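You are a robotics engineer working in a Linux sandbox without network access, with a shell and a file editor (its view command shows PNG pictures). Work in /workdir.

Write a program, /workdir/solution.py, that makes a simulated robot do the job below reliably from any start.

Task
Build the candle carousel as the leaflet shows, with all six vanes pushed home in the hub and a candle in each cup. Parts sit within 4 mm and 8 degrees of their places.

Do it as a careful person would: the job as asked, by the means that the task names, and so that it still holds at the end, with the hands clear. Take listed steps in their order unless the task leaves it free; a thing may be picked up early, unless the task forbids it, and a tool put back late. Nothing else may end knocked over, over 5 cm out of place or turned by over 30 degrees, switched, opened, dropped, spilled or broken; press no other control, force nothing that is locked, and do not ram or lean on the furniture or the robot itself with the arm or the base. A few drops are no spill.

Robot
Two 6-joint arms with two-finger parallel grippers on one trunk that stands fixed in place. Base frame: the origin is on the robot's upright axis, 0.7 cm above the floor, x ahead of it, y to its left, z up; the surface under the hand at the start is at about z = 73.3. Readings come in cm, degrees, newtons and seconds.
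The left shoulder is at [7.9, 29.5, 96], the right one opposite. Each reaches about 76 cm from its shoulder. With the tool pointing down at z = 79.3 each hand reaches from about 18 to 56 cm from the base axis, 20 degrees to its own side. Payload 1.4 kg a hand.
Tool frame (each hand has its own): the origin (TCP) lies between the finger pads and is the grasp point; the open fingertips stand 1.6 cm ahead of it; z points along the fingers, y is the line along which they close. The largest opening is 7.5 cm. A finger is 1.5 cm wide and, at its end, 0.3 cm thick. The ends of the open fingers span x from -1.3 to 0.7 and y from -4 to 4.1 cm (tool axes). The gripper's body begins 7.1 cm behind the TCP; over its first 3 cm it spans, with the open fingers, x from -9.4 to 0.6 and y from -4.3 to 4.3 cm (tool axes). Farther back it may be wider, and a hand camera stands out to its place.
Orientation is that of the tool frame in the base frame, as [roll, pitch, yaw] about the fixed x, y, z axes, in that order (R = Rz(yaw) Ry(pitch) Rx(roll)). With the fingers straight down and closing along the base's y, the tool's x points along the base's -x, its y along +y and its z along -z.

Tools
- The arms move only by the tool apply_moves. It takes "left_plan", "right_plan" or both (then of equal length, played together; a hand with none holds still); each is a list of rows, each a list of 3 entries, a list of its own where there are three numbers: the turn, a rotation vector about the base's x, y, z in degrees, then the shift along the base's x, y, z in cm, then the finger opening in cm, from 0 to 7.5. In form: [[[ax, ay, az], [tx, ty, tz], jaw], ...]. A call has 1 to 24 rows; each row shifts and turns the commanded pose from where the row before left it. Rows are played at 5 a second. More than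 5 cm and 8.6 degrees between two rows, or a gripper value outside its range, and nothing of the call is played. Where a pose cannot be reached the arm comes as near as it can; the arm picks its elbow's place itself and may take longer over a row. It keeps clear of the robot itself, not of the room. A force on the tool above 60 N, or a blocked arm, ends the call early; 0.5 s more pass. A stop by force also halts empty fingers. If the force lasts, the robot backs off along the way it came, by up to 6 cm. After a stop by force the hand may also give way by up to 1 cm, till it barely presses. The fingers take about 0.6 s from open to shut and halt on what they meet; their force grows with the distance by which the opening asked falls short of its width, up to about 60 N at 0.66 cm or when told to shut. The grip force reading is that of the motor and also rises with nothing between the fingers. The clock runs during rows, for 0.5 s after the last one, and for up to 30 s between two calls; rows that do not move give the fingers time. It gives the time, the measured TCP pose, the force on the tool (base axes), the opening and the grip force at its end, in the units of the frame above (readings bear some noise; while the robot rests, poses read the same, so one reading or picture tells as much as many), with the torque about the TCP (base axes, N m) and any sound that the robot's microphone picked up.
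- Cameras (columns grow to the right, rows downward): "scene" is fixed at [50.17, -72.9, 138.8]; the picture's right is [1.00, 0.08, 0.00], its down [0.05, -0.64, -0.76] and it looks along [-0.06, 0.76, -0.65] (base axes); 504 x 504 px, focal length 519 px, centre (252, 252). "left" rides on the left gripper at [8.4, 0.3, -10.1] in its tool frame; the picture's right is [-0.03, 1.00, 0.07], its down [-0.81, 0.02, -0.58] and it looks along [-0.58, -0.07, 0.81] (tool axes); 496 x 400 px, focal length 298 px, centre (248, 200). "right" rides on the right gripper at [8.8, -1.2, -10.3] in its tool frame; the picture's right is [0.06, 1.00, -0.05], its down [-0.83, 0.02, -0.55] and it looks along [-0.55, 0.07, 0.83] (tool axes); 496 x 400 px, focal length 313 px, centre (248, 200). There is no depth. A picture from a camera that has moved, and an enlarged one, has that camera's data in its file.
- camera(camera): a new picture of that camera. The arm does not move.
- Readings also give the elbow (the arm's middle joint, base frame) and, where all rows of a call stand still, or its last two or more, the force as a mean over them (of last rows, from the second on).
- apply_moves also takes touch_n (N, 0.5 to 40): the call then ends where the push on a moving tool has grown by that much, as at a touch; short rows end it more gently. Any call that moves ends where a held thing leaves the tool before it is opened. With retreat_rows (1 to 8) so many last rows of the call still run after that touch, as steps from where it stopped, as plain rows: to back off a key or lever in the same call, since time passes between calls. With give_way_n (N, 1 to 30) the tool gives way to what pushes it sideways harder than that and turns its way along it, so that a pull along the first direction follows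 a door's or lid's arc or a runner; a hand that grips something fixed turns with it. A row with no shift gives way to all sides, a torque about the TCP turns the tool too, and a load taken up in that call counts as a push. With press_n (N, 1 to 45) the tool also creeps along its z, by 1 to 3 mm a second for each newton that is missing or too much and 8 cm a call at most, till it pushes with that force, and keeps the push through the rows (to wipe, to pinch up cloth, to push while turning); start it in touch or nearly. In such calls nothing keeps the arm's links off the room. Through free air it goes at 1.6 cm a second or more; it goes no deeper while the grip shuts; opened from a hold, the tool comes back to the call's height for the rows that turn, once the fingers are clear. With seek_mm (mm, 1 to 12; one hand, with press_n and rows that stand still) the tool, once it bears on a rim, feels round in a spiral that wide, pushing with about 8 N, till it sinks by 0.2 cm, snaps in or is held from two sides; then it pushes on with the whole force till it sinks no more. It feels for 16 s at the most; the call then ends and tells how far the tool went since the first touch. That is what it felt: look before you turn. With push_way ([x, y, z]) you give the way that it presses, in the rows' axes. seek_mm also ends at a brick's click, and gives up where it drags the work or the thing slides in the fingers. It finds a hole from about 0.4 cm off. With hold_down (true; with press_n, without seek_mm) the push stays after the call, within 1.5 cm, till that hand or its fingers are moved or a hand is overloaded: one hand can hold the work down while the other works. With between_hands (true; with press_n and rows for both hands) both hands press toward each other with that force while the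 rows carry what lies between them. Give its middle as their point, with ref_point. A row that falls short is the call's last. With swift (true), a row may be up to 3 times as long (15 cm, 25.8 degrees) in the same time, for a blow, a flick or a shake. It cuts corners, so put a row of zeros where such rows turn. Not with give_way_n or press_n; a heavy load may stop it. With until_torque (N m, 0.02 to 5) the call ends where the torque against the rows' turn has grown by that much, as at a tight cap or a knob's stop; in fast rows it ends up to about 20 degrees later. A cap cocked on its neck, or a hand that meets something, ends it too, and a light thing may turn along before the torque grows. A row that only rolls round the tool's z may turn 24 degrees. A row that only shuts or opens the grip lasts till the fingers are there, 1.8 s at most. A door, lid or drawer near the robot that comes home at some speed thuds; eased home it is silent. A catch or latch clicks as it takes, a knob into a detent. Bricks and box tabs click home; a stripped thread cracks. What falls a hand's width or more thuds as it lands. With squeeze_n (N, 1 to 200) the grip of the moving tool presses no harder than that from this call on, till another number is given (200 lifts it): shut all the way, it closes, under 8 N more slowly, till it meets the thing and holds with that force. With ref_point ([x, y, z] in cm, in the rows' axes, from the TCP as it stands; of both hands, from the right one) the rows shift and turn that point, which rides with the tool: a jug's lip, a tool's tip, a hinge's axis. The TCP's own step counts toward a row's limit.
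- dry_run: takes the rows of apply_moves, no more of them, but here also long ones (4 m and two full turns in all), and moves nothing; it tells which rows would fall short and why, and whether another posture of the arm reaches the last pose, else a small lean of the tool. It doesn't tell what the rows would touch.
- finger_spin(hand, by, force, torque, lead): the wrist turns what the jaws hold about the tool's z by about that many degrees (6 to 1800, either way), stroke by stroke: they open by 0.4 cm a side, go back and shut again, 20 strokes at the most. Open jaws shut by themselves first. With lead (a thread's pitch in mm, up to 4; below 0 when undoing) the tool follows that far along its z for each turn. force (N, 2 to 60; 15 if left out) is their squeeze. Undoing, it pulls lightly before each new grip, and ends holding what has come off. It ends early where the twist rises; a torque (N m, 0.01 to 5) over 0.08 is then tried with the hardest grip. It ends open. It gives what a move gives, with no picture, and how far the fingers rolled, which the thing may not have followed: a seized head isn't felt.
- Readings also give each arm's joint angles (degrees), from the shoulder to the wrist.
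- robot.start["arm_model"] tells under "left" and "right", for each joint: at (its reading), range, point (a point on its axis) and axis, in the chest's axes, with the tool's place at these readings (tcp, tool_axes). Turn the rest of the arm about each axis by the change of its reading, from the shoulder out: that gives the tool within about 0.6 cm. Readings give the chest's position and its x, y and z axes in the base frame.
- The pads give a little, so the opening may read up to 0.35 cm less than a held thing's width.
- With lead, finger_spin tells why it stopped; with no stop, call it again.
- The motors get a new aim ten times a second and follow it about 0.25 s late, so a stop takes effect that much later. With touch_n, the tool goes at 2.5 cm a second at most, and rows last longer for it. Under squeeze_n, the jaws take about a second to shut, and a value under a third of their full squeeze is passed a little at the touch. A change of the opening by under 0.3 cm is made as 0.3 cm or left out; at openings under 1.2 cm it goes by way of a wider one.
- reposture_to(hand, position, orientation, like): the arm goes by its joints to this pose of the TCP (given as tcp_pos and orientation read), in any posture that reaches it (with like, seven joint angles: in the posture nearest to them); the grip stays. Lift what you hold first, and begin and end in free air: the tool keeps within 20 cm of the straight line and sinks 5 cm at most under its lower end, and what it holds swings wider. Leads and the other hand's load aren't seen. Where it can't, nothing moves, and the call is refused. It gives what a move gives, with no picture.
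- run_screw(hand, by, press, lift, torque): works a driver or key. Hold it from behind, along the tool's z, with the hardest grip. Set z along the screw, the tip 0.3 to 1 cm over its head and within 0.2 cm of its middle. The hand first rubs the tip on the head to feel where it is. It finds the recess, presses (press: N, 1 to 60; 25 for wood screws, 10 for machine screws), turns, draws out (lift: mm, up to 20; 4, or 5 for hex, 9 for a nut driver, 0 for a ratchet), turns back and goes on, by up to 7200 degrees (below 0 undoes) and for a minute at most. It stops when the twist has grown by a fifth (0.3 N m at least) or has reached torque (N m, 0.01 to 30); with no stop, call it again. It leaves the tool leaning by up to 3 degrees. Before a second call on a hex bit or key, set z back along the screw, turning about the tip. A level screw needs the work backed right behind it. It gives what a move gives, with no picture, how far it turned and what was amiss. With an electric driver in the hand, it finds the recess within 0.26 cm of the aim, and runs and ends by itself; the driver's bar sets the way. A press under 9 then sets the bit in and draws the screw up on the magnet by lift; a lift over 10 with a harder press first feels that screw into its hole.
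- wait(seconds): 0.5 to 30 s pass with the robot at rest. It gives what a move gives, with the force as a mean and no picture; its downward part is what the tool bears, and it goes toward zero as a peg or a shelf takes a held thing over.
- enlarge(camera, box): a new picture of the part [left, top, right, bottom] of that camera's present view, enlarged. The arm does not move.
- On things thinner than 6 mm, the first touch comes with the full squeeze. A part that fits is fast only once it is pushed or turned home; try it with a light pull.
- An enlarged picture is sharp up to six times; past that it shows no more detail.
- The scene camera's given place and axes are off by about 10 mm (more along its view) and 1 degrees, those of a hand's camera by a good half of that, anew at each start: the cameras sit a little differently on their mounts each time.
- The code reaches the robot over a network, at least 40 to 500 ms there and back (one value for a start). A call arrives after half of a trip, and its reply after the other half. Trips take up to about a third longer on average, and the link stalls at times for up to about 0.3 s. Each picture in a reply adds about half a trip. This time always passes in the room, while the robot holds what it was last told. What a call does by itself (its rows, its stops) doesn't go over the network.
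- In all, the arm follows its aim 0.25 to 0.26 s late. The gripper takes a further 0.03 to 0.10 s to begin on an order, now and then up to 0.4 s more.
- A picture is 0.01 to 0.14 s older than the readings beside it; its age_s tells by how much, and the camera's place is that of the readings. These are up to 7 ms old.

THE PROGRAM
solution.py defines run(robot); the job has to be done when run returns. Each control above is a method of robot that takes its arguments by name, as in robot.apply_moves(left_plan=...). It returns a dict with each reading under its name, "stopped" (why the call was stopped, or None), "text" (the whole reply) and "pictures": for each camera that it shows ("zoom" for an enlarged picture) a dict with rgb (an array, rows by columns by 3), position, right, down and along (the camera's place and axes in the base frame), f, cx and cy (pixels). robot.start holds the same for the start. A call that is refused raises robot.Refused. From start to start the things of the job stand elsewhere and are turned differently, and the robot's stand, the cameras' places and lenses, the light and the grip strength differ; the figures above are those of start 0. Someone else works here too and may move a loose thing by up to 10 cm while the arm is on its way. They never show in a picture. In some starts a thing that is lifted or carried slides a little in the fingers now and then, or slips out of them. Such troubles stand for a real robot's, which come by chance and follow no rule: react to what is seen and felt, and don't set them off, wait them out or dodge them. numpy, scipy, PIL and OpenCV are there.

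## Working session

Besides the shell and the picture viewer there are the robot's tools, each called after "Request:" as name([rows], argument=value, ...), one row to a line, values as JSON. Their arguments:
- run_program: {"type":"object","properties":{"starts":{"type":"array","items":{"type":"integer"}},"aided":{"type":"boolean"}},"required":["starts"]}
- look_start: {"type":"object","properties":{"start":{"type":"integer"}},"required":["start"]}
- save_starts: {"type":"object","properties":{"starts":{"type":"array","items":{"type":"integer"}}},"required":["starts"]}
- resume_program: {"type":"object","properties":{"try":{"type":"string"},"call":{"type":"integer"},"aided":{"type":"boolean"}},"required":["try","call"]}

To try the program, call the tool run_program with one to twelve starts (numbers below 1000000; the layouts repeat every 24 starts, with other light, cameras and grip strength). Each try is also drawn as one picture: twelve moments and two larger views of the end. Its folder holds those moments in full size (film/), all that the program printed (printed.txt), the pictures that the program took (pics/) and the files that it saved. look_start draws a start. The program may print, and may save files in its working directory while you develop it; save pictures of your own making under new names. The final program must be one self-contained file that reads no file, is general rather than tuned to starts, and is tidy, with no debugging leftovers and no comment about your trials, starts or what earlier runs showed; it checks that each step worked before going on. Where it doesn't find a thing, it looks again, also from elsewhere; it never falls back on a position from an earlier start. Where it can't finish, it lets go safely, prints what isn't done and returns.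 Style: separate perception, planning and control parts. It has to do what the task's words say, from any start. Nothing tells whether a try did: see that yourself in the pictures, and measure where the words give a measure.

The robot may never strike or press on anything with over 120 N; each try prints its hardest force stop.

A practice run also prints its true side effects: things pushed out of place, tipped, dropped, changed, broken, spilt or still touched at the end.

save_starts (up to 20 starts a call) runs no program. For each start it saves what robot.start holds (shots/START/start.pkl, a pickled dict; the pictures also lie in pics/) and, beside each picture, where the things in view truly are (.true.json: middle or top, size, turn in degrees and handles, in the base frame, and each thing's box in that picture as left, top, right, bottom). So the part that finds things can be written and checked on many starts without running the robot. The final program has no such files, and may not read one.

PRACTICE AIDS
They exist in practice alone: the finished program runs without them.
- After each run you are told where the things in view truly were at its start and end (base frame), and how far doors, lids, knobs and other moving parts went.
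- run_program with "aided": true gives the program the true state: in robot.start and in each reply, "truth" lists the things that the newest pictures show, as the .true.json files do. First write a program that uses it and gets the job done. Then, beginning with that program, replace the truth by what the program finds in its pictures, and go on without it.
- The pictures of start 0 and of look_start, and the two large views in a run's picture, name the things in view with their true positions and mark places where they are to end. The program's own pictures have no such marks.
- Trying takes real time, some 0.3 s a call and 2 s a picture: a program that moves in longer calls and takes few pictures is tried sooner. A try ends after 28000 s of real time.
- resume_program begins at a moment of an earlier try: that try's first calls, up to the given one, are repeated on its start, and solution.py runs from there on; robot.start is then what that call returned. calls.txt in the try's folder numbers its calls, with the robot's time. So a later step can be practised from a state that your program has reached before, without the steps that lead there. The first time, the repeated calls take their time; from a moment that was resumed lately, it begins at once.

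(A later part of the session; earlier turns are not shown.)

```bash
cd /workdir && cat src/i_plan.py src/i_tasks.py
```

```text
# ----------------------------------------------------------------------------------------
# Planning: clearances, routes, viewpoints and grasps.
# ----------------------------------------------------------------------------------------

TRUNK_RADIUS = 6.0


class Trouble(Exception):
    """A step did not work out."""


class Space:
    """What one arm, with whatever it holds, has to keep clear of.

    `beside` is the other arm's posture, or None if that arm will make way."""

    def __init__(self, world, arm, opening, beside, without=()):
        self.world, self.arm, self.opening = world, arm, opening
        held, other = world.held_by(arm), world.other(arm)
        clouds = [world.points(part, SHAPES[part.kind].cloud) for part in world.parts
                  if part is not held and part not in without]
        self.guard = None if beside is None else other.guard(beside)
        if beside is not None:
            centres, radii = other.balls(beside, other.opening)
            clouds += [centres + np.outer(radii, way) for way in unit(block(*[(-1, 0, 1)] * 3))]
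        self.tree = cKDTree(np.vstack(clouds))
        self.load = np.zeros((0, 3))
        if held and held not in without:
            self.load = apply(held.local, world.scale * thinned(SHAPES[held.kind].cloud, 0.8))

    def clearance(self, q):
        """Three gaps for each posture: to things, to the table's level and to the other arm."""
        world = self.world
        centres, radii = self.arm.balls(q, self.opening)
        centres = np.concatenate([centres, apply(self.arm.tool_at(q), self.load)], -2)
        radii = np.r_[radii, np.zeros(len(self.load))]
        on_board = apply(inverse(world.board.pose), centres)
        gaps = world.scale * SHAPES["board"].distance(on_board / world.scale) + 0.45 * (radii < 1)
        gaps = np.minimum(gaps, length(centres[..., :2]) - TRUNK_RADIUS)
        for which, reach in ((radii < 1.5, 3.5), (radii >= 1.5, 8)):
            gaps[:, which] = np.minimum(gaps[:, which],
                                        self.tree.query(centres[:, which], 1, 0.03, 2, reach)[0])
        things = ((gaps - radii) * np.where(radii < 1.5, 1, 0.7)).min(1)
        apart = spacing(*self.arm.guard(q), *self.guard) if self.guard else np.full(len(q), 9.0)
        return np.minimum(np.c_[things, (on_board[..., 2] - radii).min(1) / 3.5, apart / 2], 2.3)

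    def strain(self, tools, least=0.5):
        """A cost for each tool pose: infinite where it is out of reach or touches something."""
        q = self.arm.joints_for(tools)
        cost, gaps = self.arm.awkwardness(q), np.zeros((len(q), 3))
        lowest = apply(tools, [(-9, 0, -7), self.arm.camera.local[:3, 3]])[..., 2].min(1)
        hopeful = np.isfinite(cost) & (lowest > self.world.board.pose[2, 3])
        if hopeful.any():
            gaps[hopeful] = self.clearance(q[hopeful])
        gaps = np.minimum(gaps[:, 0], gaps[:, 2] + 0.3)
        return np.where(gaps > least, cost + 4 * np.maximum(1.3 - gaps, 0)**2
                        + 20 * np.maximum(0.5 - gaps, 0), np.inf)

    def _waypoints(self, start, goal):
        kinematics, nodes = self.arm.kinematics, [start, goal]
        for share, up, back in itertools.product((0, 1, 0.3, 0.7), (0, 3, 7, 12, 19, 27, 36),
                                                 (0, 4, 10, 18, 28)):
            q = start + share * (goal - start)
            nodes.append(kinematics.solve(shift(*up * Z - back * level(q[0])) @ kinematics.forward(q)))
        low, high = kinematics.limits.T
        return np.vstack([nodes[:2], np.clip(nodes[2:], low + (4, 4, 20, 4, 4, 4), high - 4)])

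    def route(self, goal, margin=2.0):
        """Postures that lead from the present one to the goal, away from all things."""
        if self.arm.room(goal) < 0:
            raise Trouble(f"the {self.arm.side} arm does not reach")
        nodes = self._waypoints(self.arm.q, goal)
        ends = self.clearance(nodes[:2])

        def passable(q):
            ramp = ends - 0.15 * abs(ends) - 0.25 + 0.1 * travel(q[:, None] - nodes[:2])[..., None]
            return np.all(self.clearance(q) > np.minimum(ramp.min(1), margin), 1)

        usable = passable(nodes) | (np.arange(len(nodes)) < 2)
        cost = (travel(nodes[:, None] - nodes) + 2) * np.outer(usable, usable)
        checked = set()
        for _ in range(600):
            before = dijkstra(cost, indices=1, return_predecessors=True)[1]
            if before[0] < 0:
                break
            way = [0]
            while way[-1] != 1:
                way.append(before[way[-1]])
            for a, b in set(zip(way, way[1:])) - checked:
                checked.add((a, b))
                if not all(passable(np.linspace(nodes[a], nodes[b], int(cost[a, b] / step) + 3)[1:-1])
                           .all() for step in (6, 1)):
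                    cost[[a, b]] *= 1.03
                    cost[:, [a, b]] *= 1.03
                    cost[a, b] = cost[b, a] = 0
            if cost[way[:-1], way[1:]].all():
                return nodes[way[1:]]
        if margin > 0.25:
            return self.route(goal, margin / 2.2)
        raise Trouble(f"the {self.arm.side} arm finds no free way")


def travel(change):
    """Roughly how far the hand moves when the joints change by so much."""
    change = np.asarray(change)
    return length(np.concatenate([change[..., [0, 4, 5]] * (0.8, 0.35, 0.2),
                                  np.cumsum(change[..., 1:4], -1) * 0.45], -1))


def viewpoint(world, arm, target, aside, elevation, distance, spots=(), screens=()):
    """A free posture from which the hand's camera sees the target about as asked, if possible
    with none of the screens before any of the spots; or None."""
    changes = block((0, -15, 15, -35, 35), (0, -10, 10, -22, 22), (0, -5, 5, 11, 18))
    tools, eye = [], arm.camera.local[:3, 3]
    for yaw, down, far in changes + (arm.bearing(target) + aside, elevation, distance):
        sight = pointing(target, yaw, 90 - down)[:3, 2]
        tools.append(pointing(target - far * sight, yaw, 66 - down) @ shift(*-eye))
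    tools, space = np.array(tools), Space(world, arm, 7.5, world.other(arm).q)
    cost = space.strain(tools, 2.0) + length(changes / (15, 10, 5))
    for spot in spots:
        cost += 2 * np.any([world.screens(frame, spot, apply(tools, eye)) for frame in screens], 0)
    return arm.joints_for(tools[cost.argmin()]) if np.isfinite(cost.min()) else None


def parked(arm):
    return arm.kinematics.solve(pointing((26, 55 * arm.outward, 106), 50 * arm.outward, 25))


def crowded(world, arm, q):
    """Whether the other arm stands in the way of any of some postures."""
    other = world.other(arm)
    return (np.any(spacing(*arm.guard(q), *other.guard(other.q)) < 4)
            or np.any(spacing(*arm.balls(q, 7.5), *other.balls(other.q, other.opening)) < 3))


def spins(axis, step):
    return np.array([turn(angle * axis) for angle in range(0, 360, step)])


# The turns of a part that leave it just as well in its seat.
ROUND = spins(Z, 12)
SYMMETRIES = {"turntable": ROUND, "candle": ROUND, "post": ROUND, "hub": ROUND,
              "bridge": spins(Z, 180), "vane": spins(X, 180)}


@dataclass(eq=False)
class Seat:
    """Where a part belongs, at unit size: its pose on the host, how deep it goes in, the way in
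    (in the part's axes), the kind of part that locks it there, and how far it can sway."""
    kind: str
    host: str
    local: np.ndarray
    depth: float
    way: np.ndarray
    lock: str = None
    sway: float = 0.03
    part: Frame = None
    presses: int = 0
    done: bool = False

    def home(self, world):
        return world.the(self.host).pose @ pose(self.local[:3, :3], world.scale * self.local[:3, 3])

    def direction(self, world):
        return self.home(world)[:3, :3] @ self.way

    def nearest(self, world, place):
        """Of the equally good poses in the seat, the one turned least from the given pose."""
        symmetries = SYMMETRIES[self.kind]
        homes = self.home(world) @ symmetries
        home = homes[length(rotvec(inverse(homes) @ place)).argmin()]
        return spun_like(home, place) if symmetries is ROUND else home

    def errors(self, world, part):
        """How far a part is short of home, how far beside the way in, and how far askew."""
        error, way = gap(part.pose, self.nearest(world, part.pose)), self.direction(world)
        return np.array([error[:3] @ way, length(np.cross(error[:3], way)), length(error[3:])])

    def engages(self, world, part):
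        return np.all(np.abs(self.errors(world, part)) < (min(self.depth, 1.3) - 0.2, 1.2, 15))

    def holds(self, world):
        return np.all(self.errors(world, self.part) < (0.3, 0.3 + 2 * self.sway, 7))

    def confine(self, world):
        """Take into the estimate that a part in the seat can only slide along its way in."""
        host, way = world.the(self.host), self.local[:3, :3] @ self.way
        across = np.eye(3) - np.outer(way, way)
        weights = block_diag(across / self.sway, across / 2.5)
        slopes = weights @ np.c_[np.eye(6), np.r_[-self.local[:3, 3], 0, 0, 0]]
        error = gap(*inverse(host.pose) @ [self.part.pose, self.nearest(world, self.part.pose)])
        world.belief.absorb(self.part, host, slopes.T @ slopes, slopes.T @ weights @ error)


def leaflet():
    """The seats in the order of the leaflet."""
    foot = PLATE_TOP - POST_SHOULDERS[0]
    return [
        Seat("turntable", "base", shift(z=TURNTABLE_REST), PIN_TOP - TURNTABLE_REST, -Z, "bridge"),
        *(Seat("candle", "base", shift(*cup + CUP_FLOOR * Z), CUP_TOP - CUP_FLOOR, -Z)
          for cup in CUPS[[3, 1, 2, 0]]),
        *(Seat("post", "base", shift(x, 0, foot), POST_SHOULDERS[0], -Z, "bridge")
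          for x in (POST_SPACING, -POST_SPACING)),
        Seat("bridge", "base", shift(z=foot + POST_SHOULDERS[1]), 5.5, -Z, "hub", 0.4),
        Seat("hub", "turntable", shift(z=SHAFT_TOP - HUB_BORE), HUB_BORE, -Z, "vane"),
        *(Seat("vane", "hub", side @ shift(HUB_FLAT - TENON, 0, HUB_THICKNESS / 2), TENON, -X)
          for side in spins(Z, 60)),
    ]


@dataclass(eq=False)
class Hold:
    """A way to pinch a part: the spot, the width there, how far the fingertips may reach past it,
    and the tool's least, best and greatest tilt. Unless `facing` turns it, the tool comes from
    above and closes along y. A hold with `sides` of its own is not fit for seating the part."""
    spot: tuple
    width: float
    depths: tuple
    tilts: tuple
    cost: float = 0.0
    facing: np.ndarray = None
    sides: np.ndarray = None

    def grasps(self, kind, scale, plays=(2.2,)):
        least, best, most = self.tilts
        for depth, tilt in itertools.product(self.depths, range(least, most + 1, 5)):
            pinch = np.array([0.1 - 0.36 * depth, 0, 1.68 - 0.93 * depth])
            local = (SYMMETRIES[kind] if self.sides is None else self.sides) @ (
                pose(self.facing, scale * np.array(self.spot)) @ pointing(0, 0, tilt) @ shift(*-pinch))
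            cost = (self.cost + min(((tilt - best) / 30)**2, abs(tilt - best) / 30)
                    + 4 * (max(self.depths) - depth))
            for play in plays:
                yield Grasp(self, local, pinch, scale * self.width, play, cost + 2 * (2.2 / play - 1))


@dataclass(eq=False)
class Grasp:
    """The tool's pose in a part's frame (a stack of poses until one is chosen), the pinched point
    of the tool, the width there, and by how much more the fingers are open before."""
    hold: Hold
    local: np.ndarray
    pinch: np.ndarray
    width: float
    play: float
    cost: float

    @property
    def opening(self):
        return min(self.width + self.play, 7.5)


LOW = (0.2, 0.45, 0.9)
HOLDS = {
    "turntable": [Hold((0, 0, 15), 0.56, (1.2,), (-10, 20, 90)),
                  Hold((0, 0, 9), 1.44, (1.2,), (-110, 20, 110), 1)],
    "candle": [Hold((0, 0, 3.3), 1.74, (0.6, 1.2), (-60, 20, 70)),
               Hold((0, 0, 1), 1.74, (0.6,), (90, 180, 270), sides=ROUND)],
    "post": [Hold((0, 0, 13), 1.64, (1.2,), (-10, 20, 90)),
             Hold((0, 0, 8), 1.6, (0.6, 1.2), (-100, 20, 100), 2)],
    "bridge": [*(Hold((x, 0, 0.55), 2.49, LOW[:2], (-10, 20, 45), cost)
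                 for x, cost in ((0, 0), (-3.5, 1), (3.5, 2))),
               *(Hold((x, -0.4, 0.55), 1.15, (1.2,), (-20, 10, 40), 0, rot(90 * X) @ rot(yaw * Z))
                 for x in (-3.3, 3.3) for yaw in (0, 180))],
    "hub": [Hold((0, 0, 3.83), 1.56, (0.7,), (-100, 20, 100)),
            Hold((0, 0, 1.13), 5, (1.2,), (-180, 180, 180), 1, rot(30 * Z), spins(Z, 60))],
    "vane": [Hold((9.4, 0, 0), 0.12, (1.2,), (5, 15, 25), 0, rot(117 * X) @ rot(90 * Y)),
             *(Hold((x, 0, 0), 1.25, LOW, tilts, cost, rot(yaw * Z), spins(X, 15))
               for x, yaw, tilts, cost in (
                   (2.3, 180, (-25, 5, 40), 0), (1.8, 180, (-25, 5, 45), 0.4),
                   (2.75, 180, (-25, 0, 40), 1), (3.2, 180, (-25, 0, 40), 5),
                   (2.3, 0, (10, 15, 60), 0.5), (1.8, 0, (-10, 15, 60), 0.8),
                   (2.75, 0, (30, 30, 60), 1)))],
}
# The mounted hub is steadied by two of its flats, between the vanes and near their plane.
STEADYING = Hold(1.05 * level(210) + 1.58 * Z, 5, (0.3,), (65, 65, 65), 0, rot(30 * Z), spins(Z, 60))
STROKES = (-14, 76)  # how far that hand can turn it in one go, backward and forward
RELAY_COST, STAGING_COST = 4.0, 7.0


def staleness(world, tools):
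    """A cost for tool poses like those that were already tried in vain for the present step."""
    cost = np.zeros(len(tools))
    for tried in world.tried:
        change = inverse(tried) @ tools
        cost += 2 * np.exp(-(length(change[:, :3, 3]) / 4)**2 - (length(rotvec(change)) / 25)**2)
    return cost


def overhead(tools):
    """The direction nearest to straight up that lies between the fingers."""
    return unit(Z - tools[..., 2, 1:2] * tools[..., :3, 1])


def plan_pick(space, part, grasp):
    """The cost of picking a part up with one of a stack of grasps, and the best of them."""
    arm, tools = space.arm, part.pose @ grasp.local
    cost = 12 * tools[:, 2, 1]**2 + arm.awkwardness(arm.joints_for(shift(z=5) @ tools)) / 4
    cost = np.where(cost < 5, cost + staleness(space.world, tools), np.inf)
    if part.kind == "vane":
        cost += 8 * (grasp.local[:, 1, 1] * grasp.local[:, 2, 1])**2  # across the stem's corners
    strain = np.zeros(len(tools))
    for height in (0, 2.5, 5, 9):
        usable, above = np.isfinite(cost + strain), tools.copy()
        above[:, :3, 3] += height * overhead(tools)
        strain[usable] = np.maximum(strain[usable], space.strain(above[usable], 0.2) / (1 + height / 5))
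    cost += strain
    return cost.min(), replace(grasp, local=grasp.local[cost.argmin()])


def plan_home(world, arm, part, grasp, seat):
    """The cost of seating a part from above with a grasp, and the part's best pose in the seat."""
    space = Space(world, arm, grasp.width + 1.2, None, [part])
    homes = seat.home(world) @ SYMMETRIES[part.kind]
    tools, cost = homes @ grasp.local, np.zeros(len(homes))
    for stage in (shift(z=seat.depth + 1.5) @ tools, tools, tools @ shift(z=-4)):
        usable = np.isfinite(cost)
        cost[usable] = np.maximum(cost[usable], 1.5 * space.strain(stage[usable]))
    return cost.min(), homes[(cost + staleness(world, tools)).argmin()]


@dataclass
class Station:
    """Tool poses for pushing a vane in: where its hand waits, and where the other holds the hub;
    and the heading of the socket between them."""
    standby: np.ndarray
    steady: np.ndarray
    facing: float


def plan_station(world, arm, grasp):
    """The cost of pushing a vane home with a grasp, and the station at which both arms' joints
    give least under that push."""
    holder, centre = world.other(arm), world.the("hub").pose[:3, 3]
    steadying = next(STEADYING.grasps("hub", world.scale)).local[0 if arm.outward < 0 else -1]
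    socket = world.scale * np.array([HUB_FLAT, 0, HUB_THICKNESS / 2])
    best = np.inf, None
    for facing, twin in itertools.product(arm.outward * np.arange(90, 166, 5), SYMMETRIES["vane"]):
        hub = pose(rot(facing * Z), centre)
        pushing, steady = hub @ shift(*socket) @ twin @ grasp.local, hub @ steadying
        standby, cost = shift(*4 * level(facing) + 5 * Z) @ pushing, 0.0
        for each, tool in ((arm, pushing), (arm, standby), (holder, steady)):
            q = each.joints_for(tool)
            give = deflection(each, q, apply(inverse(tool) @ hub, socket), 40 * level(facing))
            cost += each.awkwardness(q) / 2 + (np.abs(give).max() / 20)**4
        approaches = [turn(holder.outward * angle * Z, centre) @ steady @ shift(z=-5) for angle in STROKES]
        cost += holder.awkwardness(holder.joints_for(np.array(approaches))).max() / 2
        cost += 0.3 * (pushing[2, 0] < 0)
        if cost < best[0]:
            best = cost, Station(standby, steady, facing)
    return best


def plan_stroke(world, holder, station, seats):
    """The grasp on the hub and the turn toward the station that bring one of the seats round to
    it, or else nearer; and that seat, if any."""
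    hub, grasp = world.the("hub"), next(STEADYING.grasps("hub", world.scale))
    strokes = []
    for local in grasp.local:
        angle = wrap(heading(station.steady[:3, 1]) - heading((hub.pose @ local)[:3, 1]))
        if STROKES[0] < -holder.outward * angle < STROKES[1]:
            come = [seat for seat in seats
                    if abs(wrap(heading(-seat.direction(world)) + angle - station.facing)) < 20]
            strokes.append((replace(grasp, local=local), angle, next(iter(come), None)))
    return min(strokes, key=lambda stroke: abs(stroke[1]) if stroke[2] else 360 - abs(stroke[1]))


def plan_meeting(world, giver, part, given, grasp, margin):
    """Where one hand, holding a part as `given`, can pass it to the other with a margin between
    them: the giver's posture and the taker's grasp, or None."""
    taker, height = world.other(giver), world.board.pose[2, 3]
    sides = grasp.local[::len(grasp.local) // 10 + 1]
    own, other = giver.hand(given.opening), taker.hand(grasp.opening)
    sides = sides[spacing(apply(given.local, own[:, :3]), own[:, 3],
                          apply(sides, other[:, :3]), other[:, 3]) > margin]
    if not len(sides):
        return None
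    places = np.array([shift(*at) for at in block((28, 36, 44), range(-24, 25, 12), (13, 22, 32))])
    tools = np.vstack(places[:, None] @ [
        pointing(height * Z, -giver.outward * yaw, tilt) @ turn(spin * Z)
        for yaw, tilt, spin in block(range(0, 121, 30), (15, 35, 55, 80), range(0, 360, 20))])
    q = giver.joints_for(tools)
    tools, q = tools[giver.room(q) > 10], q[giver.room(q) > 10]
    p, back = (taker.joints_for(tools[:, None] @ inverse(given.local) @ sides @ shift(z=-step))
               for step in (0, 5))
    cost = giver.awkwardness(q) + travel(q - giver.q) / 40 + (tools[:, 2, 3] - height) / 15
    cost = (cost + staleness(world, tools))[:, None] + np.maximum(taker.awkwardness(p), taker.awkwardness(back))
    cost += travel(p - taker.q) / 40
    order = np.argsort(cost.ravel())[:min(np.isfinite(cost).sum(), 1500)]
    i, k = np.unravel_index(order, cost.shape)
    apart = np.flatnonzero(spacing(*giver.guard(q[i]), *taker.guard(p[i, k])) > 3.5)
    spaces = Space(world, giver, given.opening, None), Space(world, taker, grasp.opening, None, [part])
    for n in apart[:300]:
        postures = q[i[n], None], np.array([p[i[n], k[n]], back[i[n], k[n]]])
        if all(space.clearance(some).min() > 2 for space, some in zip(spaces, postures)):
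            return q[i[n]], replace(grasp, local=sides[k[n]])
    return None


@dataclass
class Fetch:
    """Which hand takes which part how, and the grasps with which the other is to take it over.
    A staged part is only put down where the other hand reaches it."""
    cost: float
    part: Frame
    arm: Arm
    grasp: Grasp
    relay: Grasp = None
    staged: bool = False


def cheapest(options):
    """The best plan. Each option yields ever higher bounds on its cost, and at last its plan."""
    queue = [(next(option), n, option) for n, option in enumerate(options)]
    heapq.heapify(queue)
    while queue and np.isfinite(queue[0][0]):
        _, n, option = queue[0]
        outcome = next(option)
        if not np.isscalar(outcome):
            return outcome
        heapq.heapreplace(queue, (outcome, n, option))
    return None


def plan_fetch(world, parts, seat):
    """The cheapest way to get one of the parts into a hand that can seat it."""
    holds, vanes = HOLDS[seat.kind], seat.kind == "vane"
    spaces = cache(lambda arm, opening: Space(world, arm, opening, None))
    picks = cache(lambda arm, part, grasp: plan_pick(spaces(arm, grasp.opening), part, grasp))
    urgency = cache(lambda part: vanes * overhang(world, part.pose[:3, 3]))

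    def seating(arm, part, grasp):
        if vanes:
            return plan_station(world, arm, grasp)[0]
        return plan_home(world, arm, part, grasp, seat)[0]

    @cache
    def taking_over(arm, grasp):
        return seating(arm, parts[0], replace(grasp, local=grasp.local[0]))

    def option(part, arm, grasp, relay):
        held = part.parent is arm.tool
        cost = grasp.cost + (RELAY_COST + relay.cost if relay else 0) - urgency(part)
        yield cost
        if relay:
            cost += taking_over(world.other(arm), relay)
            yield cost
        if not held:
            more, grasp = picks(arm, part, grasp)
            cost += more
            yield cost
        if not relay:
            cost += seating(arm, part, grasp)
        elif not plan_meeting(world, arm, part, grasp, relay, 1.0):
            yield cost + 3
            cost += 3 if plan_meeting(world, arm, part, grasp, relay, 0.3) else np.inf
        yield cost
        yield Fetch(cost, part, arm, grasp, relay)

    def staging(part, arm, grasp):
        cost = grasp.cost + STAGING_COST * (2 if vanes else 1) - urgency(part)
        yield cost
        cost += min(taking_over(world.other(arm), relay) for relay in relays)
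        yield cost
        more, grasp = picks(arm, part, grasp)
        yield cost + more
        yield Fetch(cost + more, part, arm, grasp, staged=True)

    starts = [(part, arm, replace(arm.grasp, local=inverse(part.local)))
              for part in parts for arm in world.arms if part.parent is arm.tool]
    starts = starts or list(itertools.product(parts, world.arms, [
        grasp for hold in holds for grasp in hold.grasps(seat.kind, world.scale, (2.2, 1.3, 0.7))]))
    relays = [grasp for hold in holds if hold.sides is None and not seat.part
              for grasp in hold.grasps(seat.kind, world.scale) if grasp.cost < 3]
    options = [option(part, arm, grasp, relay) for part, arm, grasp in starts
               for relay in relays + [None] * (grasp.hold.sides is None)]
    options += [staging(part, arm, grasp) for part, arm, grasp in starts
                if part.parent is world.board
                and (vanes or remoteness(world.other(arm), world.middle(part)) > 3)]
    plan = cheapest(options)
    if plan is None:
        raise Trouble(f"there is no way to grasp a {seat.kind}")
    return plan


def remoteness(arm, points):
    """By how much points on the board lie beyond an arm's easy reach."""
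    return np.maximum(length((points - arm.kinematics.shoulder)[..., :2]) - 52, 0)


def overhang(world, points):
    """How much mounted vanes will hinder a hand at points on the board."""
    return 2.5 * np.maximum(25 - length((points - world.base.pose[:3, 3])[..., :2]), 0)


def plan_rest(world, arm, part):
    """A tool pose that sets a held part on a free place of the board, where it is easily taken."""
    space, shape = Space(world, arm, arm.opening + 1.5, None), SHAPES[part.kind]
    spots = apply(world.board.pose, block(range(-32, 33, 3), (-14, -10, -6, -2), (0.1,)))
    unfit = np.maximum(shape.radius + 3 - space.tree.query(spots)[0], 0) + remoteness(arm, spots) / 2
    unfit += (overhang(world, spots) if part.kind == "vane" else remoteness(world.other(arm), spots)) / 2
    twins = SYMMETRIES[part.kind][::len(SYMMETRIES[part.kind]) // 8 + 1]
    tools, costs = [], []
    for yaw, lean in block(range(0, 360, 30), (0, -25, -45, 90)):
        rotation = rot(yaw * Z) @ rot((lean + 90 * (part.kind == "post")) * Y)
        foot = world.scale * np.r_[(rotation @ shape.middle)[:2], (shape.corners @ rotation[2]).min()]
        for twin, n in itertools.product(twins, np.argsort(unfit)[:10]):
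            tools.append(pose(rotation, spots[n] - foot) @ twin @ inverse(part.local))
            costs.append(abs(lean) / 5 + unfit[n])
    costs += space.strain(np.array(tools), 0.3)
    if not np.isfinite(costs.min()):
        raise Trouble(f"there is no place to put the {part.kind} down")
    return tools[costs.argmin()]
```

```bash
cd /workdir && cat src/j_drive.py; sed -n 1,330p src/k_job.py
```

```text
# ----------------------------------------------------------------------------------------
# Control: the joints are springs with friction, so all commands are worked out per joint.
# ----------------------------------------------------------------------------------------

FRICTION = np.array([0.25, 1.15, 0.85, 0.85, 0.6, 0.55])  # degrees by which a joint trails
FINEST = np.array([0.25, 0.25, 0.25, 0.07, 0.07, 0.15])  # the least step worth trying
FLEX = 0.075  # the share of a joint's lead by which its link bends besides
MOST_LEAD = 24.0  # beyond this, the robot takes the arm for blocked


def eased(count):
    """Shares of a way, up to the whole, that start and end gently."""
    return (1 - np.cos(np.linspace(0, np.pi, count + 1)[1:])) / 2


class Servo:
    """Commands one arm and keeps track of how far its joints trail the command."""

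    def __init__(self, robot, world, arm):
        self.robot, self.world, self.arm = robot, world, arm
        self.sent = arm.kinematics.forward(arm.q)
        self.jaw = 7.5
        self.lead = np.array([-FRICTION, FRICTION])  # going down, going up

    @property
    def slack(self):
        """The lead at which the joints push neither way."""
        return self.lead.mean(0)

    def lead_for(self, direction):
        return self.slack + direction * (self.lead[1] - self.lead[0]) / 2

    def rows(self, commands):
        low, high = self.arm.kinematics.limits.T
        rows = []
        for q in np.clip(commands, low + (0.5, 0.5, 8, 0.5, 0.5, 0.5), high - 0.5):
            step = gap(self.sent, self.arm.kinematics.forward(q))
            step /= max(1, length(step[:3]) / 4.9, length(step[3:]) / 8.5)
            self.sent = nudge(self.sent, step)
            rows.append([step[3:].tolist(), step[:3].tolist(), float(self.jaw)])
        return rows

    def play(self, commands, partner=None, rehearse=False, **options):
        """Send joint commands; `partner` is the other servo with as many commands of its own."""
        plans = [(self, commands)] + [partner] * bool(partner)
        for first in range(0, len(commands), 24):
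            sent = {servo: servo.sent for servo, _ in plans}
            rows = {f"{servo.arm.side}_plan": servo.rows(plan[first:first + 24])
                    for servo, plan in plans}
            try:
                if rehearse and "fall short" in self.robot.dry_run(**rows)["text"]:
                    raise Trouble("it would fall short")
                reply = self.robot.apply_moves(**rows, **options)
            except (Trouble, self.robot.Refused) as reason:
                for servo in sent:
                    servo.sent = sent[servo]
                raise Trouble(f"a move can't be made ({reason})") from reason
            stopped = reply["stopped"] or "out of reach" in reply["text"]
            for arm in self.world.arms:
                arm.flex = arm.flex * (not stopped)
                arm.read(reply)
            if stopped:
                for servo, _ in plans:
                    servo.sent = servo.arm.kinematics.forward(servo.arm.q + servo.slack)
                raise Trouble(f"the {self.arm.side} arm was stopped on its way")

    def grip(self, opening, **options):
        self.jaw = opening
        self.play([self.arm.q + self.slack] * 4, **options)

    def glide(self, postures, pace=3.0):
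        """Move through free air by way of the postures, at most `pace` cm in a row."""
        path = [self.arm.q]
        for q in postures:
            change = q - path[-1]
            count = max(travel(change) / pace, length([change[1:4].sum(), *change[[0, 4, 5]]]) / 6)
            path += list(path[-1] + np.outer(eased(int(1.4 * count) + 1), change))
        self.follow(path[1:])
        for joint in np.flatnonzero(np.abs(change) > 1.2):
            self.lead[int(change[joint] > 0), joint] += 0.3 * np.clip((q - self.arm.q)[joint], -2, 2)

    def follow(self, path):
        """Pass through one posture in each row."""
        trailing, commands = self.arm.q, []
        for q in (*path, path[-1], path[-1]):
            trailing = np.clip(trailing, q - 0.1, q + 0.1)
            commands.append(q + self.lead_for((q - trailing) / 0.1))
        self.play(commands + [path[-1] + self.slack], rehearse=True)

    def straight(self, tool, pace=1.0):
        """Move the tool to a nearby pose."""
        self.glide([self.arm.joints_for(tool)], pace)

    def jacobian(self, point):
        return self.arm.kinematics.jacobian(self.arm.q + self.arm.linkage.offsets, point)

    def steer(self, goal, point, weights, tries=10):
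        """Tap the joints along until the weighted error of a point of the tool is under one."""
        boost = np.ones(6)
        for _ in range(tries):
            error = weights @ gap(self.arm.tool.pose @ shift(*point), goal @ shift(*point))
            if length(error) < 1:
                return True
            slopes, used = weights @ self.jacobian(point), np.ones(6)
            for _ in range(3):
                a = slopes * used
                change = np.linalg.solve(a.T @ a + np.diag((4 * FINEST)**2), a.T @ error)
                used = np.abs(change) > FINEST
            if not used.any() or boost.max() > 1.9:
                return not used.any()
            before, way = self.arm.q, np.sign(change) * used
            tap = before + 1.5 * change * used + self.lead_for(1.15 * boost * way)
            self.play([tap, tap, before + change * used + self.slack])
            share = (self.arm.q - before)[used] / change[used]
            boost[used] *= 1 + 0.15 * np.clip(1 - share, -1.5, 1)
        return False

    def strength(self, point, way):
        """The greatest force that a point of the tool can exert in a direction."""
        return MOST_LEAD / np.abs(deflection(self.arm, self.arm.q, point, way)).max()

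    def pushing(self, tool, point, force, shake, rows=8):
        """Commands that aim at a pose and bear on it with a force, shaking off the friction."""
        load = deflection(self.arm, self.arm.q, point, force)
        self.arm.flex = FLEX * load
        start = self.arm.kinematics.solve(self.sent)
        end = self.arm.joints_for(tool) + self.arm.flex + load + self.slack
        k = np.arange(1, rows + 1)[:, None]
        wobble = np.sin(np.radians(90 * k + np.array([45, 45, 225, 135, 45, 135]))) * 2**0.5
        ramp = np.minimum(k / (0.6 * rows), 1)
        return [*(start + (end - start) * ramp + shake * FRICTION * wobble), end]


PINCH = np.array([-0.2, 0, 0.9])  # about where the fingers bear on what they hold


class Hands:
    """The moves of the two hands, each checked by the cameras."""

    def __init__(self, robot):
        self.world = World(robot.start)
        self.belief = self.world.belief
        self.eyes = Eyes(robot, self.world)
        self.servos = {arm: Servo(robot, self.world, arm) for arm in self.world.arms}
        self.seats = leaflet()

    @property
    def hub_seat(self):
        return next(seat for seat in self.seats if seat.kind == "hub")

    def go(self, arm, q, opening=None, alone=True):
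        """Take a free way to a posture; if the arm works alone, the other one makes way."""
        other, servo = self.world.other(arm), self.servos[arm]

        def route():
            return Space(self.world, arm, max(opening or 0, arm.opening), other.q).route(q)

        if alone:
            self.make_way(arm, q)
        try:
            postures = route()
        except Trouble:
            if not alone:
                raise
            self.park(other)
            postures = route()
        servo.jaw = opening or servo.jaw
        servo.glide(postures)

    def park(self, arm):
        if travel(parked(arm) - arm.q) > 3:
            self.go(arm, parked(arm), alone=False)

    def make_way(self, arm, q):
        if crowded(self.world, arm, q):
            self.park(self.world.other(arm))

    def aim_camera(self, arm, *wanted):
        """Bring a hand's camera to a viewpoint, if there is one."""
        q = viewpoint(self.world, arm, *wanted)
        if q is not None and travel(q - arm.q) > 4:
            self.go(arm, q, None if self.world.held_by(arm) else 7.5, alone=False)
        return q is not None

    def watch_carousel(self, arm, height, *sights):
        target = np.r_[self.world.base.pose[:2, 3], height]
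        self.aim_camera(arm, target, -35 * arm.outward, 30, 42, *sights)

    def observe(self, arm, part, guides):
        """See from two sides how a part stands to those that it is to meet."""
        things = [*guides, part]
        seen = [self.eyes.look(camera, *things, margin=0.7)
                for camera in (arm.camera, self.world.other(arm).camera)]
        if not (seen[0][-1] and seen[1][-1]):
            seen.append([found or None for found in
                         self.eyes.look(self.world.overview, *things, margin=0.7, least=0.68)])
        for thing, sightings in zip(things, zip(*seen)):
            thing.astray = False in sightings and True not in sightings
        if part.astray or all(guide.astray for guide in guides):
            raise Trouble(f"the {part.kind} or its seat is not where it should be")

    def sees(self, arm, part):
        """Whether a hand sees the part that it is to grip; two hands also see each other."""
        other = self.world.other(arm)
        if part.parent is not other.tool:
            return self.eyes.look(arm.camera, part)[0]
        offered = self.eyes.look(other.camera, part, arm.tool, margin=0.5)
        return any(self.eyes.look(arm.camera, other.tool, part) + offered[1:]) and offered[0]

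    def jostled(self, part, amount=1.0):
        """Allow for a held part having slid in the fingers."""
        self.belief.loosen(part, amount * np.array((0.2, 0.03, 0.2, 1, 2, 1)), PINCH)

    def nudged(self, amount=1.0, touched=()):
        """Allow for the base having slid on the board, and for touched parts to lean on it."""
        self.belief.loosen(self.world.base, amount * np.array((0.2, 0.2, 0, 0, 0, 1)))
        for part in touched:
            if part.parent is self.world.base:
                self.belief.loosen(part, amount * np.array((0, 0, 0, 1, 1, 0)))

    def close_on(self, arm, part, grasp, away=None, alone=False):
        """Come at a part from the direction `away`, or else along the fingers, and grip it."""
        servo, place, planned = self.servos[arm], part.pose, part.pose @ grasp.local
        away = -planned[:3, 2] if away is None else away
        all_round_alike = SYMMETRIES[part.kind] is ROUND and grasp.hold.facing is None

        def goal(back=0.0):
            now = spun_like(part.pose, place) if all_round_alike else part.pose
            return shift(*back * away) @ now @ grasp.local

        def check():
            if not self.sees(arm, part):
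                part.astray = True
                raise Trouble(f"the {part.kind} is not where it was")
            if alone and (length(gap(planned, goal()) / (1, 1, 1, 12, 12, 12)) > 1.3 or np.isinf(
                    Space(self.world, arm, grasp.opening, None, [part]).strain(goal()[None], 0.05))):
                raise Trouble(f"the {part.kind} has moved")

        self.world.tried.append(planned)
        if alone:
            self.make_way(arm, arm.joints_for(planned))
        self.go(arm, arm.joints_for(goal(5)), grasp.opening, alone)
        self.belief.loosen(part, (0.3, 0.3, 0.1, 1, 1, 3), apply(part.local, SHAPES[part.kind].middle))
        check()
        servo.straight(goal(2.2 if part.parent.kind == "tool" else 1.5))
        check()
        servo.straight(goal())
        weights = np.diag([6, 6, 6, 0.3, 0.3, 0.3])
        servo.steer(goal(), grasp.pinch, weights)
        check()
        servo.steer(goal(), grasp.pinch, weights)
        self.report("grasping", arm.tool, goal())
        if length(gap(arm.tool.pose, goal())[:3]) > 0.7:
            raise Trouble(f"the fingers do not get to the {part.kind}")
        servo.grip(0, squeeze_n=40 if alone else 200)
        arm.grasp = grasp
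        if not self.grips(arm):
            raise Trouble(f"the fingers did not close on the {part.kind}")
        self.belief.attach(part, arm.tool)
        self.belief.loosen(part, (0.1, 0.2, 0.1, 3, 2, 3), grasp.pinch)

    @staticmethod
    def grips(arm):
        return -0.5 < arm.opening - arm.grasp.width < 0.3

    def confirm_held(self, arm, part):
        if not self.grips(arm) or self.eyes.look(arm.camera, part)[0] is False:
            raise Trouble(f"the {part.kind} is not in the hand as it was")

    def back_off(self, arm):
        """Open the fingers a little and draw them back."""
        servo = self.servos[arm]
        if servo.jaw == 0:
            servo.grip(min(max(arm.opening, arm.grasp.width) + 1.6, 7.5))
        for distance in (5, 3, 1.5):
            if arm.room(arm.joints_for(arm.tool.pose @ shift(z=-distance))) > 0:
                servo.straight(arm.tool.pose @ shift(z=-distance), 1.5)
                break

    def let_go(self, arm, part, onto):
        self.belief.attach(part, onto)
        self.belief.loosen(part, (0.15, 0.15, 0.2, 1, 1, 2))
        self.back_off(arm)

    def pick_up(self, arm, part, grasp):
        self.close_on(arm, part, grasp, overhead(part.pose @ grasp.local), alone=True)
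        self.servos[arm].straight(shift(z=3.5) @ arm.tool.pose)
        if not (self.grips(arm) and self.eyes.find_in_hand(arm, part)):
            self.confirm_held(arm, part)

    def put_down(self, arm, part):
        tool = plan_rest(self.world, arm, part)
        self.go(arm, arm.joints_for(shift(z=4) @ tool))
        self.servos[arm].straight(tool)
        self.let_go(arm, part, self.world.board)
        part.astray = True

    def hand_over(self, giver, part, grasps):
        """Pass a part to the other hand, which takes it with one of the given grasps."""
        taker = self.world.other(giver)
        plan = partial(plan_meeting, self.world, giver, part,
                       replace(giver.grasp, local=inverse(part.local)), grasps)
        meeting = plan(1.0) or plan(0.3)
        if not meeting:
            raise Trouble(f"the hands find no place to pass the {part.kind}")
        self.world.tried.append(giver.tool_at(meeting[0]))
        self.go(giver, meeting[0])
        self.jostled(part, 2)
        self.confirm_held(giver, part)
        self.close_on(taker, part, meeting[1])
        self.back_off(giver)
        self.confirm_held(taker, part)

    def push(self, arm, tool, point, force, shake=1.5, anchor=None):
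        """Bear on a pose with a force; the other hand, if at an `anchor`, bears against it."""
        other, partner = self.world.other(arm), None
        if anchor is not None:
            contact = apply(inverse(other.tool.pose) @ arm.tool.pose, point)
            most = min(self.servos[each].strength(at, unit(force + 1e-6))
                       for each, at in ((arm, point), (other, contact)))
            force = unit(force) * min(length(force), most)
            partner = self.servos[other], self.servos[other].pushing(
                anchor, contact, -force - 0.1 * length(force) * Z, shake / 2)
        self.servos[arm].play(self.servos[arm].pushing(tool, point, force, shake), partner, force.any())

    def enter(self, arm, part, mouth, way, guides, twist):
        """Bring the held part's origin to the pose `mouth()` and a little way through it."""
        servo = self.servos[arm]

        def goal(back):
            return shift(*-back * way) @ mouth() @ inverse(part.local)

        def short():
            return (mouth() - part.pose)[:3, 3] @ way

        turning = 0.2 * np.eye(3) + twist * np.outer(way, way)
        for _ in range(4):
            servo.straight(goal(0.8))
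            servo.steer(goal(0.7), part.local[:3, 3], np.diag([3, 3, 3, 1, 1, 0.5]))
            for back in (0.25, -0.4):
                self.jostled(part, 0.2)
                self.observe(arm, part, guides)
                arcs = servo.jacobian(part.local[:3, 3])[:3].T
                joint = np.abs(unit(arcs[:3]) @ way).argmax()
                across = np.eye(3) - np.outer(arcs[joint], way) / (arcs[joint] @ way)
                servo.steer(goal(0), part.local[:3, 3], block_diag(18 * across, turning))
                step = max(short() - back, 0) / (arcs[joint] @ way)
                servo.glide([arm.q + step * np.eye(6)[joint]], 0.4)
                self.report(f"at {back}", part, mouth())
            if short() > -0.25:
                self.push(arm, goal(-0.4), part.local[:3, 3], 1.5 * way)
                self.jostled(part)
                self.nudged(1, guides)
                self.observe(arm, part, guides)
                self.report("shaken", part, mouth())
            aside = length(np.cross((mouth() - part.pose)[:3, 3], way))
            # A vane's tenon fits so tightly that it goes no farther than its bevel without force.
            most_short, most_aside = (0.15, 0.25) if part.kind == "vane" else (-0.1, 0.1)
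            if short() < -0.25 or (short() < most_short and aside < most_aside):
                return
        raise Trouble(f"the {part.kind} does not go in")

    def start_in(self, arm, part, seat, home):
        """Carry a held part to its seat and start it there, turned about as in the pose `home`."""
        world, way = self.world, seat.direction(self.world)

        def place(back=0.0):
            return shift(*-back * way) @ seat.nearest(world, home)

        def on_shaft():
            return pose(place()[:3, :3], world.points(world.the("turntable"), SHAFT_TOP * Z))

        def on_posts():
            a, b = (world.points(post, POST_TOP * Z) for post in world.of_kind("post"))
            askew = wrap(heading(b - a) - heading(place()[:3, 0]), 180)
            return pose(rot(askew * Z) @ place()[:3, :3], (a + b) / 2)

        mouths = [(lambda: place(world.scale * seat.depth), world.of_kind(seat.host),
                   0.3 * (part.kind == "vane"))]
        if part.kind == "bridge":
            mouths = [(on_shaft, world.of_kind("turntable") + world.of_kind("post"), 0.5),
                      (on_posts, world.of_kind("post"), 2)]
        mouth, guides, _ = mouths[0]
        world.tried.append(home @ inverse(part.local))
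        self.go(arm, arm.joints_for(shift(*-1.5 * way) @ mouth() @ inverse(part.local)),
                alone=part.kind != "vane")
        if part.kind != "vane":
            screens = [each for each in (arm.tool, *world.parts) if each not in (part, *guides)]
            self.watch_carousel(world.other(arm), home[2, 3], (mouth()[:3, 3], part.pose[:3, 3]), screens)
        self.jostled(part, 2)
        self.nudged(0.7, guides)
        self.observe(arm, part, guides)
        try:
            for mouth, guides, twist in mouths:
                self.enter(arm, part, mouth, way, guides, twist)
        except Trouble:
            self.draw_out(arm, part, seat)
            raise
        seat.part = part

    def draw_out(self, arm, part, seat):
        """Draw a part back from a seat that it has not entered; if it sticks, it has after all."""
        world, seat.part = self.world, None
        distance = world.scale * seat.depth + 1.5 - seat.errors(world, part)[0]
        self.servos[arm].straight(shift(*-distance * seat.direction(world)) @ arm.tool.pose)
        seat.part = part if seat.engages(world, part) else None

    def gauge(self, arm, seat):
        """The errors of a started part, as the cameras see them."""
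        seat.confine(self.world)
        self.observe(arm, seat.part, self.world.of_kind(seat.host))
        return seat.errors(self.world, seat.part)

    def press(self, arm, seat, force, anchor):
        """Push a started part toward its home, and return its errors as then seen."""
        world, part = self.world, seat.part
        self.push(arm, seat.nearest(world, part.pose) @ inverse(part.local), part.local[:3, 3],
                  force * seat.direction(world), anchor=anchor)
        self.jostled(part)
        if anchor is None:
            self.nudged(1, world.of_kind(seat.host))
        else:
            self.jostled(world.held_by(world.other(arm)), 0.5)
        self.belief.loosen(arm.tool, force / 40 * np.array([0.3, 0.3, 0.3, 1, 1, 1]))
        errors = self.gauge(arm, seat)
        self.report(f"pushed {force} {errors}", part, seat.nearest(world, part.pose))
        return errors

    def press_home(self, arm, seat, forces, anchor=None):
        """Press with one force after the other, and once more when the part is home. Returns the
        greatest force that was too little."""
        too_little, arrived = 0, False
        try:
            for force in forces:
                short, _, askew = self.press(arm, seat, force, anchor)
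                outside = force > 22 and not seat.engages(self.world, seat.part)
                if outside or askew > 12 or (arrived and short < 0.2):
                    break
                arrived = short < 0.2
                too_little = too_little if arrived else force
        finally:
            drift = pose() if anchor is None else anchor @ inverse(self.world.other(arm).tool.pose)
            self.push(arm, drift @ arm.tool.pose, PINCH, np.zeros(3), 0, anchor)
        return too_little

    def turn_hub(self, holder, station, seats):
        """Take hold of the hub and turn it until one of the seats faces the station."""
        hub = self.world.the("hub")
        for _ in range(7):
            grasp, angle, seat = plan_stroke(self.world, holder, station, seats)
            self.close_on(holder, hub, grasp)
            self.confirm_held(holder, hub)
            start = hub.pose
            angle += wrap(station.facing - heading(start[:3, 0]) - angle, 60)
            end = pose(rot((heading(start[:3, 0]) + angle) * Z), start[:3, 3] - self.lean())
            self.servos[holder].follow([holder.joints_for(between(start, end, share) @ inverse(hub.local))
                                        for share in eased(int(abs(angle) / 4) + 2)])
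            self.report(f"swung {angle}", hub, end)
            if seat:
                return seat
            self.leave_hub(holder)
        raise Trouble("the hub does not turn round")
```

```bash
cd /workdir && sed -n 331,700p src/k_job.py
```

```text
    def lean(self):
        """How far the hub stands beside the base's axis."""
        return gap(self.world.base.pose, self.world.the("hub").pose)[:3] * (1, 1, 0)

    def leave_hub(self, holder):
        """Let go of the hub; the shaft has leant or the base has slid to go along with it."""
        turntable = self.world.the("turntable")
        self.nudged(2, [turntable])
        self.let_go(holder, self.hub_seat.part, turntable)
        self.hub_seat.confine(self.world)

    def report(self, what, part, seat):
        pass


# ----------------------------------------------------------------------------------------
# The job.
# ----------------------------------------------------------------------------------------

class Job(Hands):
    """Builds the carousel seat by seat, and takes stock anew when a step goes wrong."""

    def __init__(self, robot):
        super().__init__(robot)
        self.vane_force = 8
        self.straightenings = 0

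    def wake(self):
        """Raise and park the arms, and find how the cameras sit on the hands."""
        for arm, servo in self.servos.items():
            raised, views = np.r_[arm.q[0], parked(arm)[1:]], []
            for q, opening in zip(np.linspace(raised, parked(arm), 3), (2, 4.5, 7.5)):
                servo.jaw = opening
                servo.glide([q])
                views.append((self.eyes.snap(arm.camera), arm.opening))
            self.eyes.locate_camera(arm, views)

    def survey(self):
        """Find all parts, and calibrate each arm by views of them from several sides."""
        world = self.world
        self.eyes.review(world.overview)
        for arm, pan in itertools.product(world.arms, (-30, -5, -55)):
            if not world.base:
                self.servos[arm].glide([np.r_[pan * arm.outward, parked(arm)[1:]]])
                self.eyes.review(arm.camera)
                self.servos[arm].glide([parked(arm)])
        if not world.base:
            raise Trouble("the base is not to be seen")
        for arm in world.arms:
            for where in ((0, 50, 48), (30, 60, 38), (-30, 60, 38), (0, 65, 28)):
                if self.aim_camera(arm, world.middle(world.base), *where):
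                    self.eyes.review(arm.camera, seek=False)
            self.watch_carousel(arm, world.middle(world.base)[2])
        self.search(world.middle(world.base))

    def search(self, near):
        """Look for missing parts, beginning at a point and going on all over the work area."""
        world = self.world
        spots = block((29, 52), (-42, -18, 6, 28, 48), (world.board.pose[2, 3],))
        spots = [np.r_[near[:2], spots[0, 2]], *spots[np.argsort(length(spots - near))]]
        for count, spot in enumerate(spots):
            if count % 4 == 0 and self.eyes.missing():
                self.eyes.review(world.overview)
            if not self.eyes.missing():
                return
            arm = world.arms[int(spot[1] < world.base.pose[1, 3])]
            self.park(world.other(arm))
            if self.aim_camera(arm, spot, 0, 65, 36):
                self.eyes.review(arm.camera)

    def fetch(self, seat):
        """Get a part for the seat into a hand that can seat it, and return that hand's arm."""
        world = self.world
        for _ in range(2):
            held = [part for part in map(world.held_by, world.arms) if part]
            try:
                plan = plan_fetch(world, [part for part in held if part.kind == seat.kind] if held
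                                  else [seat.part] if seat.part else world.loose(seat.kind), seat)
            except Trouble:
                self.empty_hands()
                raise
            if plan.part is seat.part:
                self.close_on(plan.arm, plan.part, plan.grasp, alone=True)
            elif not held:
                self.pick_up(plan.arm, plan.part, plan.grasp)
            if plan.relay:
                self.hand_over(plan.arm, plan.part, plan.relay)
                return world.other(plan.arm)
            if not plan.staged:
                return plan.arm
            self.put_down(plan.arm, plan.part)
        raise Trouble(f"no hand can take a {seat.kind} to its seat")

    def fit_from_above(self, seat):
        world = self.world
        arm = self.fetch(seat)
        part = world.held_by(arm)
        if not seat.part:
            self.eyes.find_base(world.overview)
            cost, home = plan_home(world, arm, part, replace(arm.grasp, local=inverse(part.local)), seat)
            if not np.isfinite(cost):
                raise Trouble(f"the {part.kind} can't be seated as it is held")
            self.start_in(arm, part, seat, home)
        self.press_home(arm, seat, (3, 9, 14, 20, 28))
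        self.let_go(arm, part, world.the(seat.host))
        self.nudged(0.5, world.of_kind(seat.host))
        self.verify(arm, seat)

    def fit_vane(self, seat):
        world = self.world
        if seat.part:
            arm, seats = world.arms[0], [seat]
            blade = next(HOLDS["vane"][0].grasps("vane", world.scale))
            grasp = replace(blade, local=blade.local[0])
        else:
            arm, seats = self.fetch(seat), [each for each in self.seats if not each.part]
            grasp = replace(arm.grasp, local=inverse(world.held_by(arm).local))
        holder = world.other(arm)
        self.eyes.find_base(world.overview)
        station = plan_station(world, arm, grasp)[1]
        if not station:
            raise Trouble("the hands can't meet at the hub")
        self.go(arm, arm.joints_for(station.standby))
        seat = self.turn_hub(holder, station, seats)
        if seat.part:
            turned = length(rotvec(inverse(station.standby) @ seat.part.pose @ blade.local))
            self.close_on(arm, seat.part, replace(blade, local=blade.local[turned.argmin()]))
        else:
            self.start_in(arm, world.held_by(arm), seat, world.held_by(arm).pose)
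        forces = range(max(self.vane_force - 6, 8), 51, 6)
        too_little = self.press_home(arm, seat, forces, holder.tool.pose)
        if not seat.engages(world, seat.part):
            self.draw_out(arm, seat.part, seat)
            raise Trouble("the vane does not go in")
        self.vane_force = min(too_little, 26)
        self.let_go(arm, seat.part, world.the("hub"))
        self.leave_hub(holder)
        self.verify(arm, seat)

    def verify(self, arm, seat):
        """Check a part that has been let go; one that yields to no more pressing is left as it is."""
        self.gauge(arm, seat)
        self.report(f"released {seat.errors(self.world, seat.part)}", seat.part, seat.nearest(self.world, seat.part.pose))
        seat.presses += 1
        seat.done = seat.holds(self.world) or seat.presses > 2
        if not seat.done:
            raise Trouble(f"the {seat.kind} is not home")

    def straighten(self):
        """Bring the hub over the base's middle, so that the shaft and the posts stand upright."""
        world, hub = self.world, self.hub_seat.part
        self.straightenings += 1
        arm = self.fetch(self.hub_seat)
        self.watch_carousel(world.other(arm), hub.pose[2, 3] - 10)
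        for _ in range(4):
            self.jostled(hub, 0.5)
            self.nudged()
            self.observe(arm, hub, [world.base])
            upright = pose(rot(heading(hub.pose[:3, 0]) * Z), hub.pose[:3, 3] - self.lean())
            self.report("straightening", hub, upright)
            if length(self.lean()) < 0.1:
                break
            self.servos[arm].steer(upright @ inverse(hub.local), hub.local[:3, 3],
                                   np.diag([15, 15, 6, 0.4, 0.4, 0.2]))
        self.leave_hub(arm)

    def empty_hands(self):
        for arm in self.world.arms:
            if self.world.held_by(arm):
                self.put_down(arm, self.world.held_by(arm))

    def next_seat(self):
        """The first seat still to be done; of one kind, those with a started part come first."""
        waiting = [seat for seat in self.seats if not seat.done]
        return min(waiting, key=lambda seat: (seat.kind != waiting[0].kind, not seat.part), default=None)

    def trace(self, arm, part):
        """See where a part is that has left a hand, be it in a seat."""
        world = self.world
        places = [seat.nearest(world, part.pose) for seat in self.seats if seat.kind == part.kind
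                  and not seat.part and length(seat.errors(world, part)[:2]) < 7]
        part.astray = not self.eyes.regain(self.eyes.snap(arm.camera), arm.camera, part,
                                           [part.pose, *places])

    def free_hands(self):
        """Let go of all but a part that is being carried and is surely still held."""
        world = self.world
        for arm in sorted(world.arms, key=lambda arm: world.held_by(arm) in world.of_kind("hub")):
            part = world.held_by(arm)
            seat = next((seat for seat in self.seats if seat.part is part), None)
            if not part:
                if self.servos[arm].jaw == 0 or Space(world, arm, arm.opening, None).clearance(
                        arm.q[None])[0, 0] < 1.5:
                    self.back_off(arm)
            elif seat is self.hub_seat and seat.done:
                self.leave_hub(arm)
            elif seat:
                self.let_go(arm, part, world.the(seat.host))
                with suppress(Trouble):
                    self.verify(arm, seat)
            elif not self.grips(arm):
                self.let_go(arm, part, world.board)
                self.trace(arm, part)
            else:
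                part.astray = not self.eyes.find_in_hand(arm, part)
        for arm in world.arms:
            if world.held_by(arm) and world.held_by(arm).astray:
                self.put_down(arm, world.held_by(arm))

    def take_stock(self, thorough):
        """Find again what has moved or got lost."""
        world = self.world
        self.free_hands()
        near = world.middle(world.base)
        for part in world.loose():
            if part.astray:
                near = world.middle(part)
                world.forget(part)
        if self.eyes.find_base(world.overview) is False or thorough or any(
                part.astray for part in world.parts):
            self.inspect()
        self.search(near)
        due = self.next_seat()
        for seat in [seat for seat in self.seats if due and seat.kind == due.kind]:
            for part in world.loose(seat.kind):
                if not seat.part and seat.engages(world, part):
                    seat.part = part
                    self.belief.attach(part, world.the(seat.host))

    def inspect(self):
        """Look the carousel over from both sides, and note which parts aren't home after all."""
        world, seats = self.world, [seat for seat in self.seats if seat.part]
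        sightings = {seat: [False] * seat.part.astray for seat in seats}
        self.nudged()
        for seat in seats:
            self.belief.loosen(seat.part, (0.4, 0.4, 0.2, 1.5, 1.5, 1.5))
            seat.confine(world)
        for arm in world.arms:
            if not world.held_by(arm) and self.aim_camera(arm, world.points(world.base, 10 * Z),
                                                          -25 * arm.outward, 35, 40):
                self.eyes.find_base(arm.camera)
                view = self.eyes.snap(arm.camera, world.points(world.base, block((-9, 9), (-9, 9), (0, 21))))
                self.eyes.find_turns(view, arm.camera)
                for seat in seats:
                    sightings[seat].append(self.eyes.match(view, arm.camera, seat.part))
        for part in world.parts:
            part.astray = False
        for seat, seen in sightings.items():
            self.report(f"inspected {seen} {seat.errors(world, seat.part)}", seat.part, seat.part.pose)
            if any(other.kind == seat.lock for other in seats):
                continue
            seat.done = seat.holds(world) or seat.presses > 2
            if seen.count(False) > 1 and not any(seen):
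                world.forget(seat.part)
                seat.part, seat.done, seat.presses = None, False, 0

    def step(self):
        """Do the next thing that is to be done; False if all is done and has been checked."""
        if self.next_seat() is None:
            self.inspect()
        seat = self.next_seat()
        if seat:
            (self.fit_vane if seat.kind == "vane" else self.fit_from_above)(seat)
        elif length(self.lean()) > 0.25 and self.straightenings < 3:
            self.straighten()
        else:
            return False
        self.world.tried.clear()
        return True

    def build(self):
        setbacks = 0
        for _ in range(4 * len(self.seats)):
            try:
                if setbacks:
                    self.take_stock(thorough=setbacks % 3 == 0)
                if not self.step():
                    return
                setbacks = 0
            except Trouble as trouble:
                setbacks += 1
                print(f"Setback: {trouble}.")
                if setbacks > 7:
                    return

    def withdraw(self):
        """Let go of everything and take the hands well clear."""
        for action in (self.free_hands, self.empty_hands,
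                       *(partial(self.park, arm) for arm in self.world.arms * 2)):
            with suppress(Trouble):
                action()


def run(robot):
    job = Job(robot)
    try:
        job.wake()
        job.survey()
    except Trouble as trouble:
        print(f"Setback: {trouble}.")
    if job.world.base:
        job.build()
        job.withdraw()
    undone = [seat.kind for seat in job.seats if not (seat.done and seat.holds(job.world))]
    print("Not in place: " + ", ".join(undone) + "." if undone else "The carousel is built.")
```

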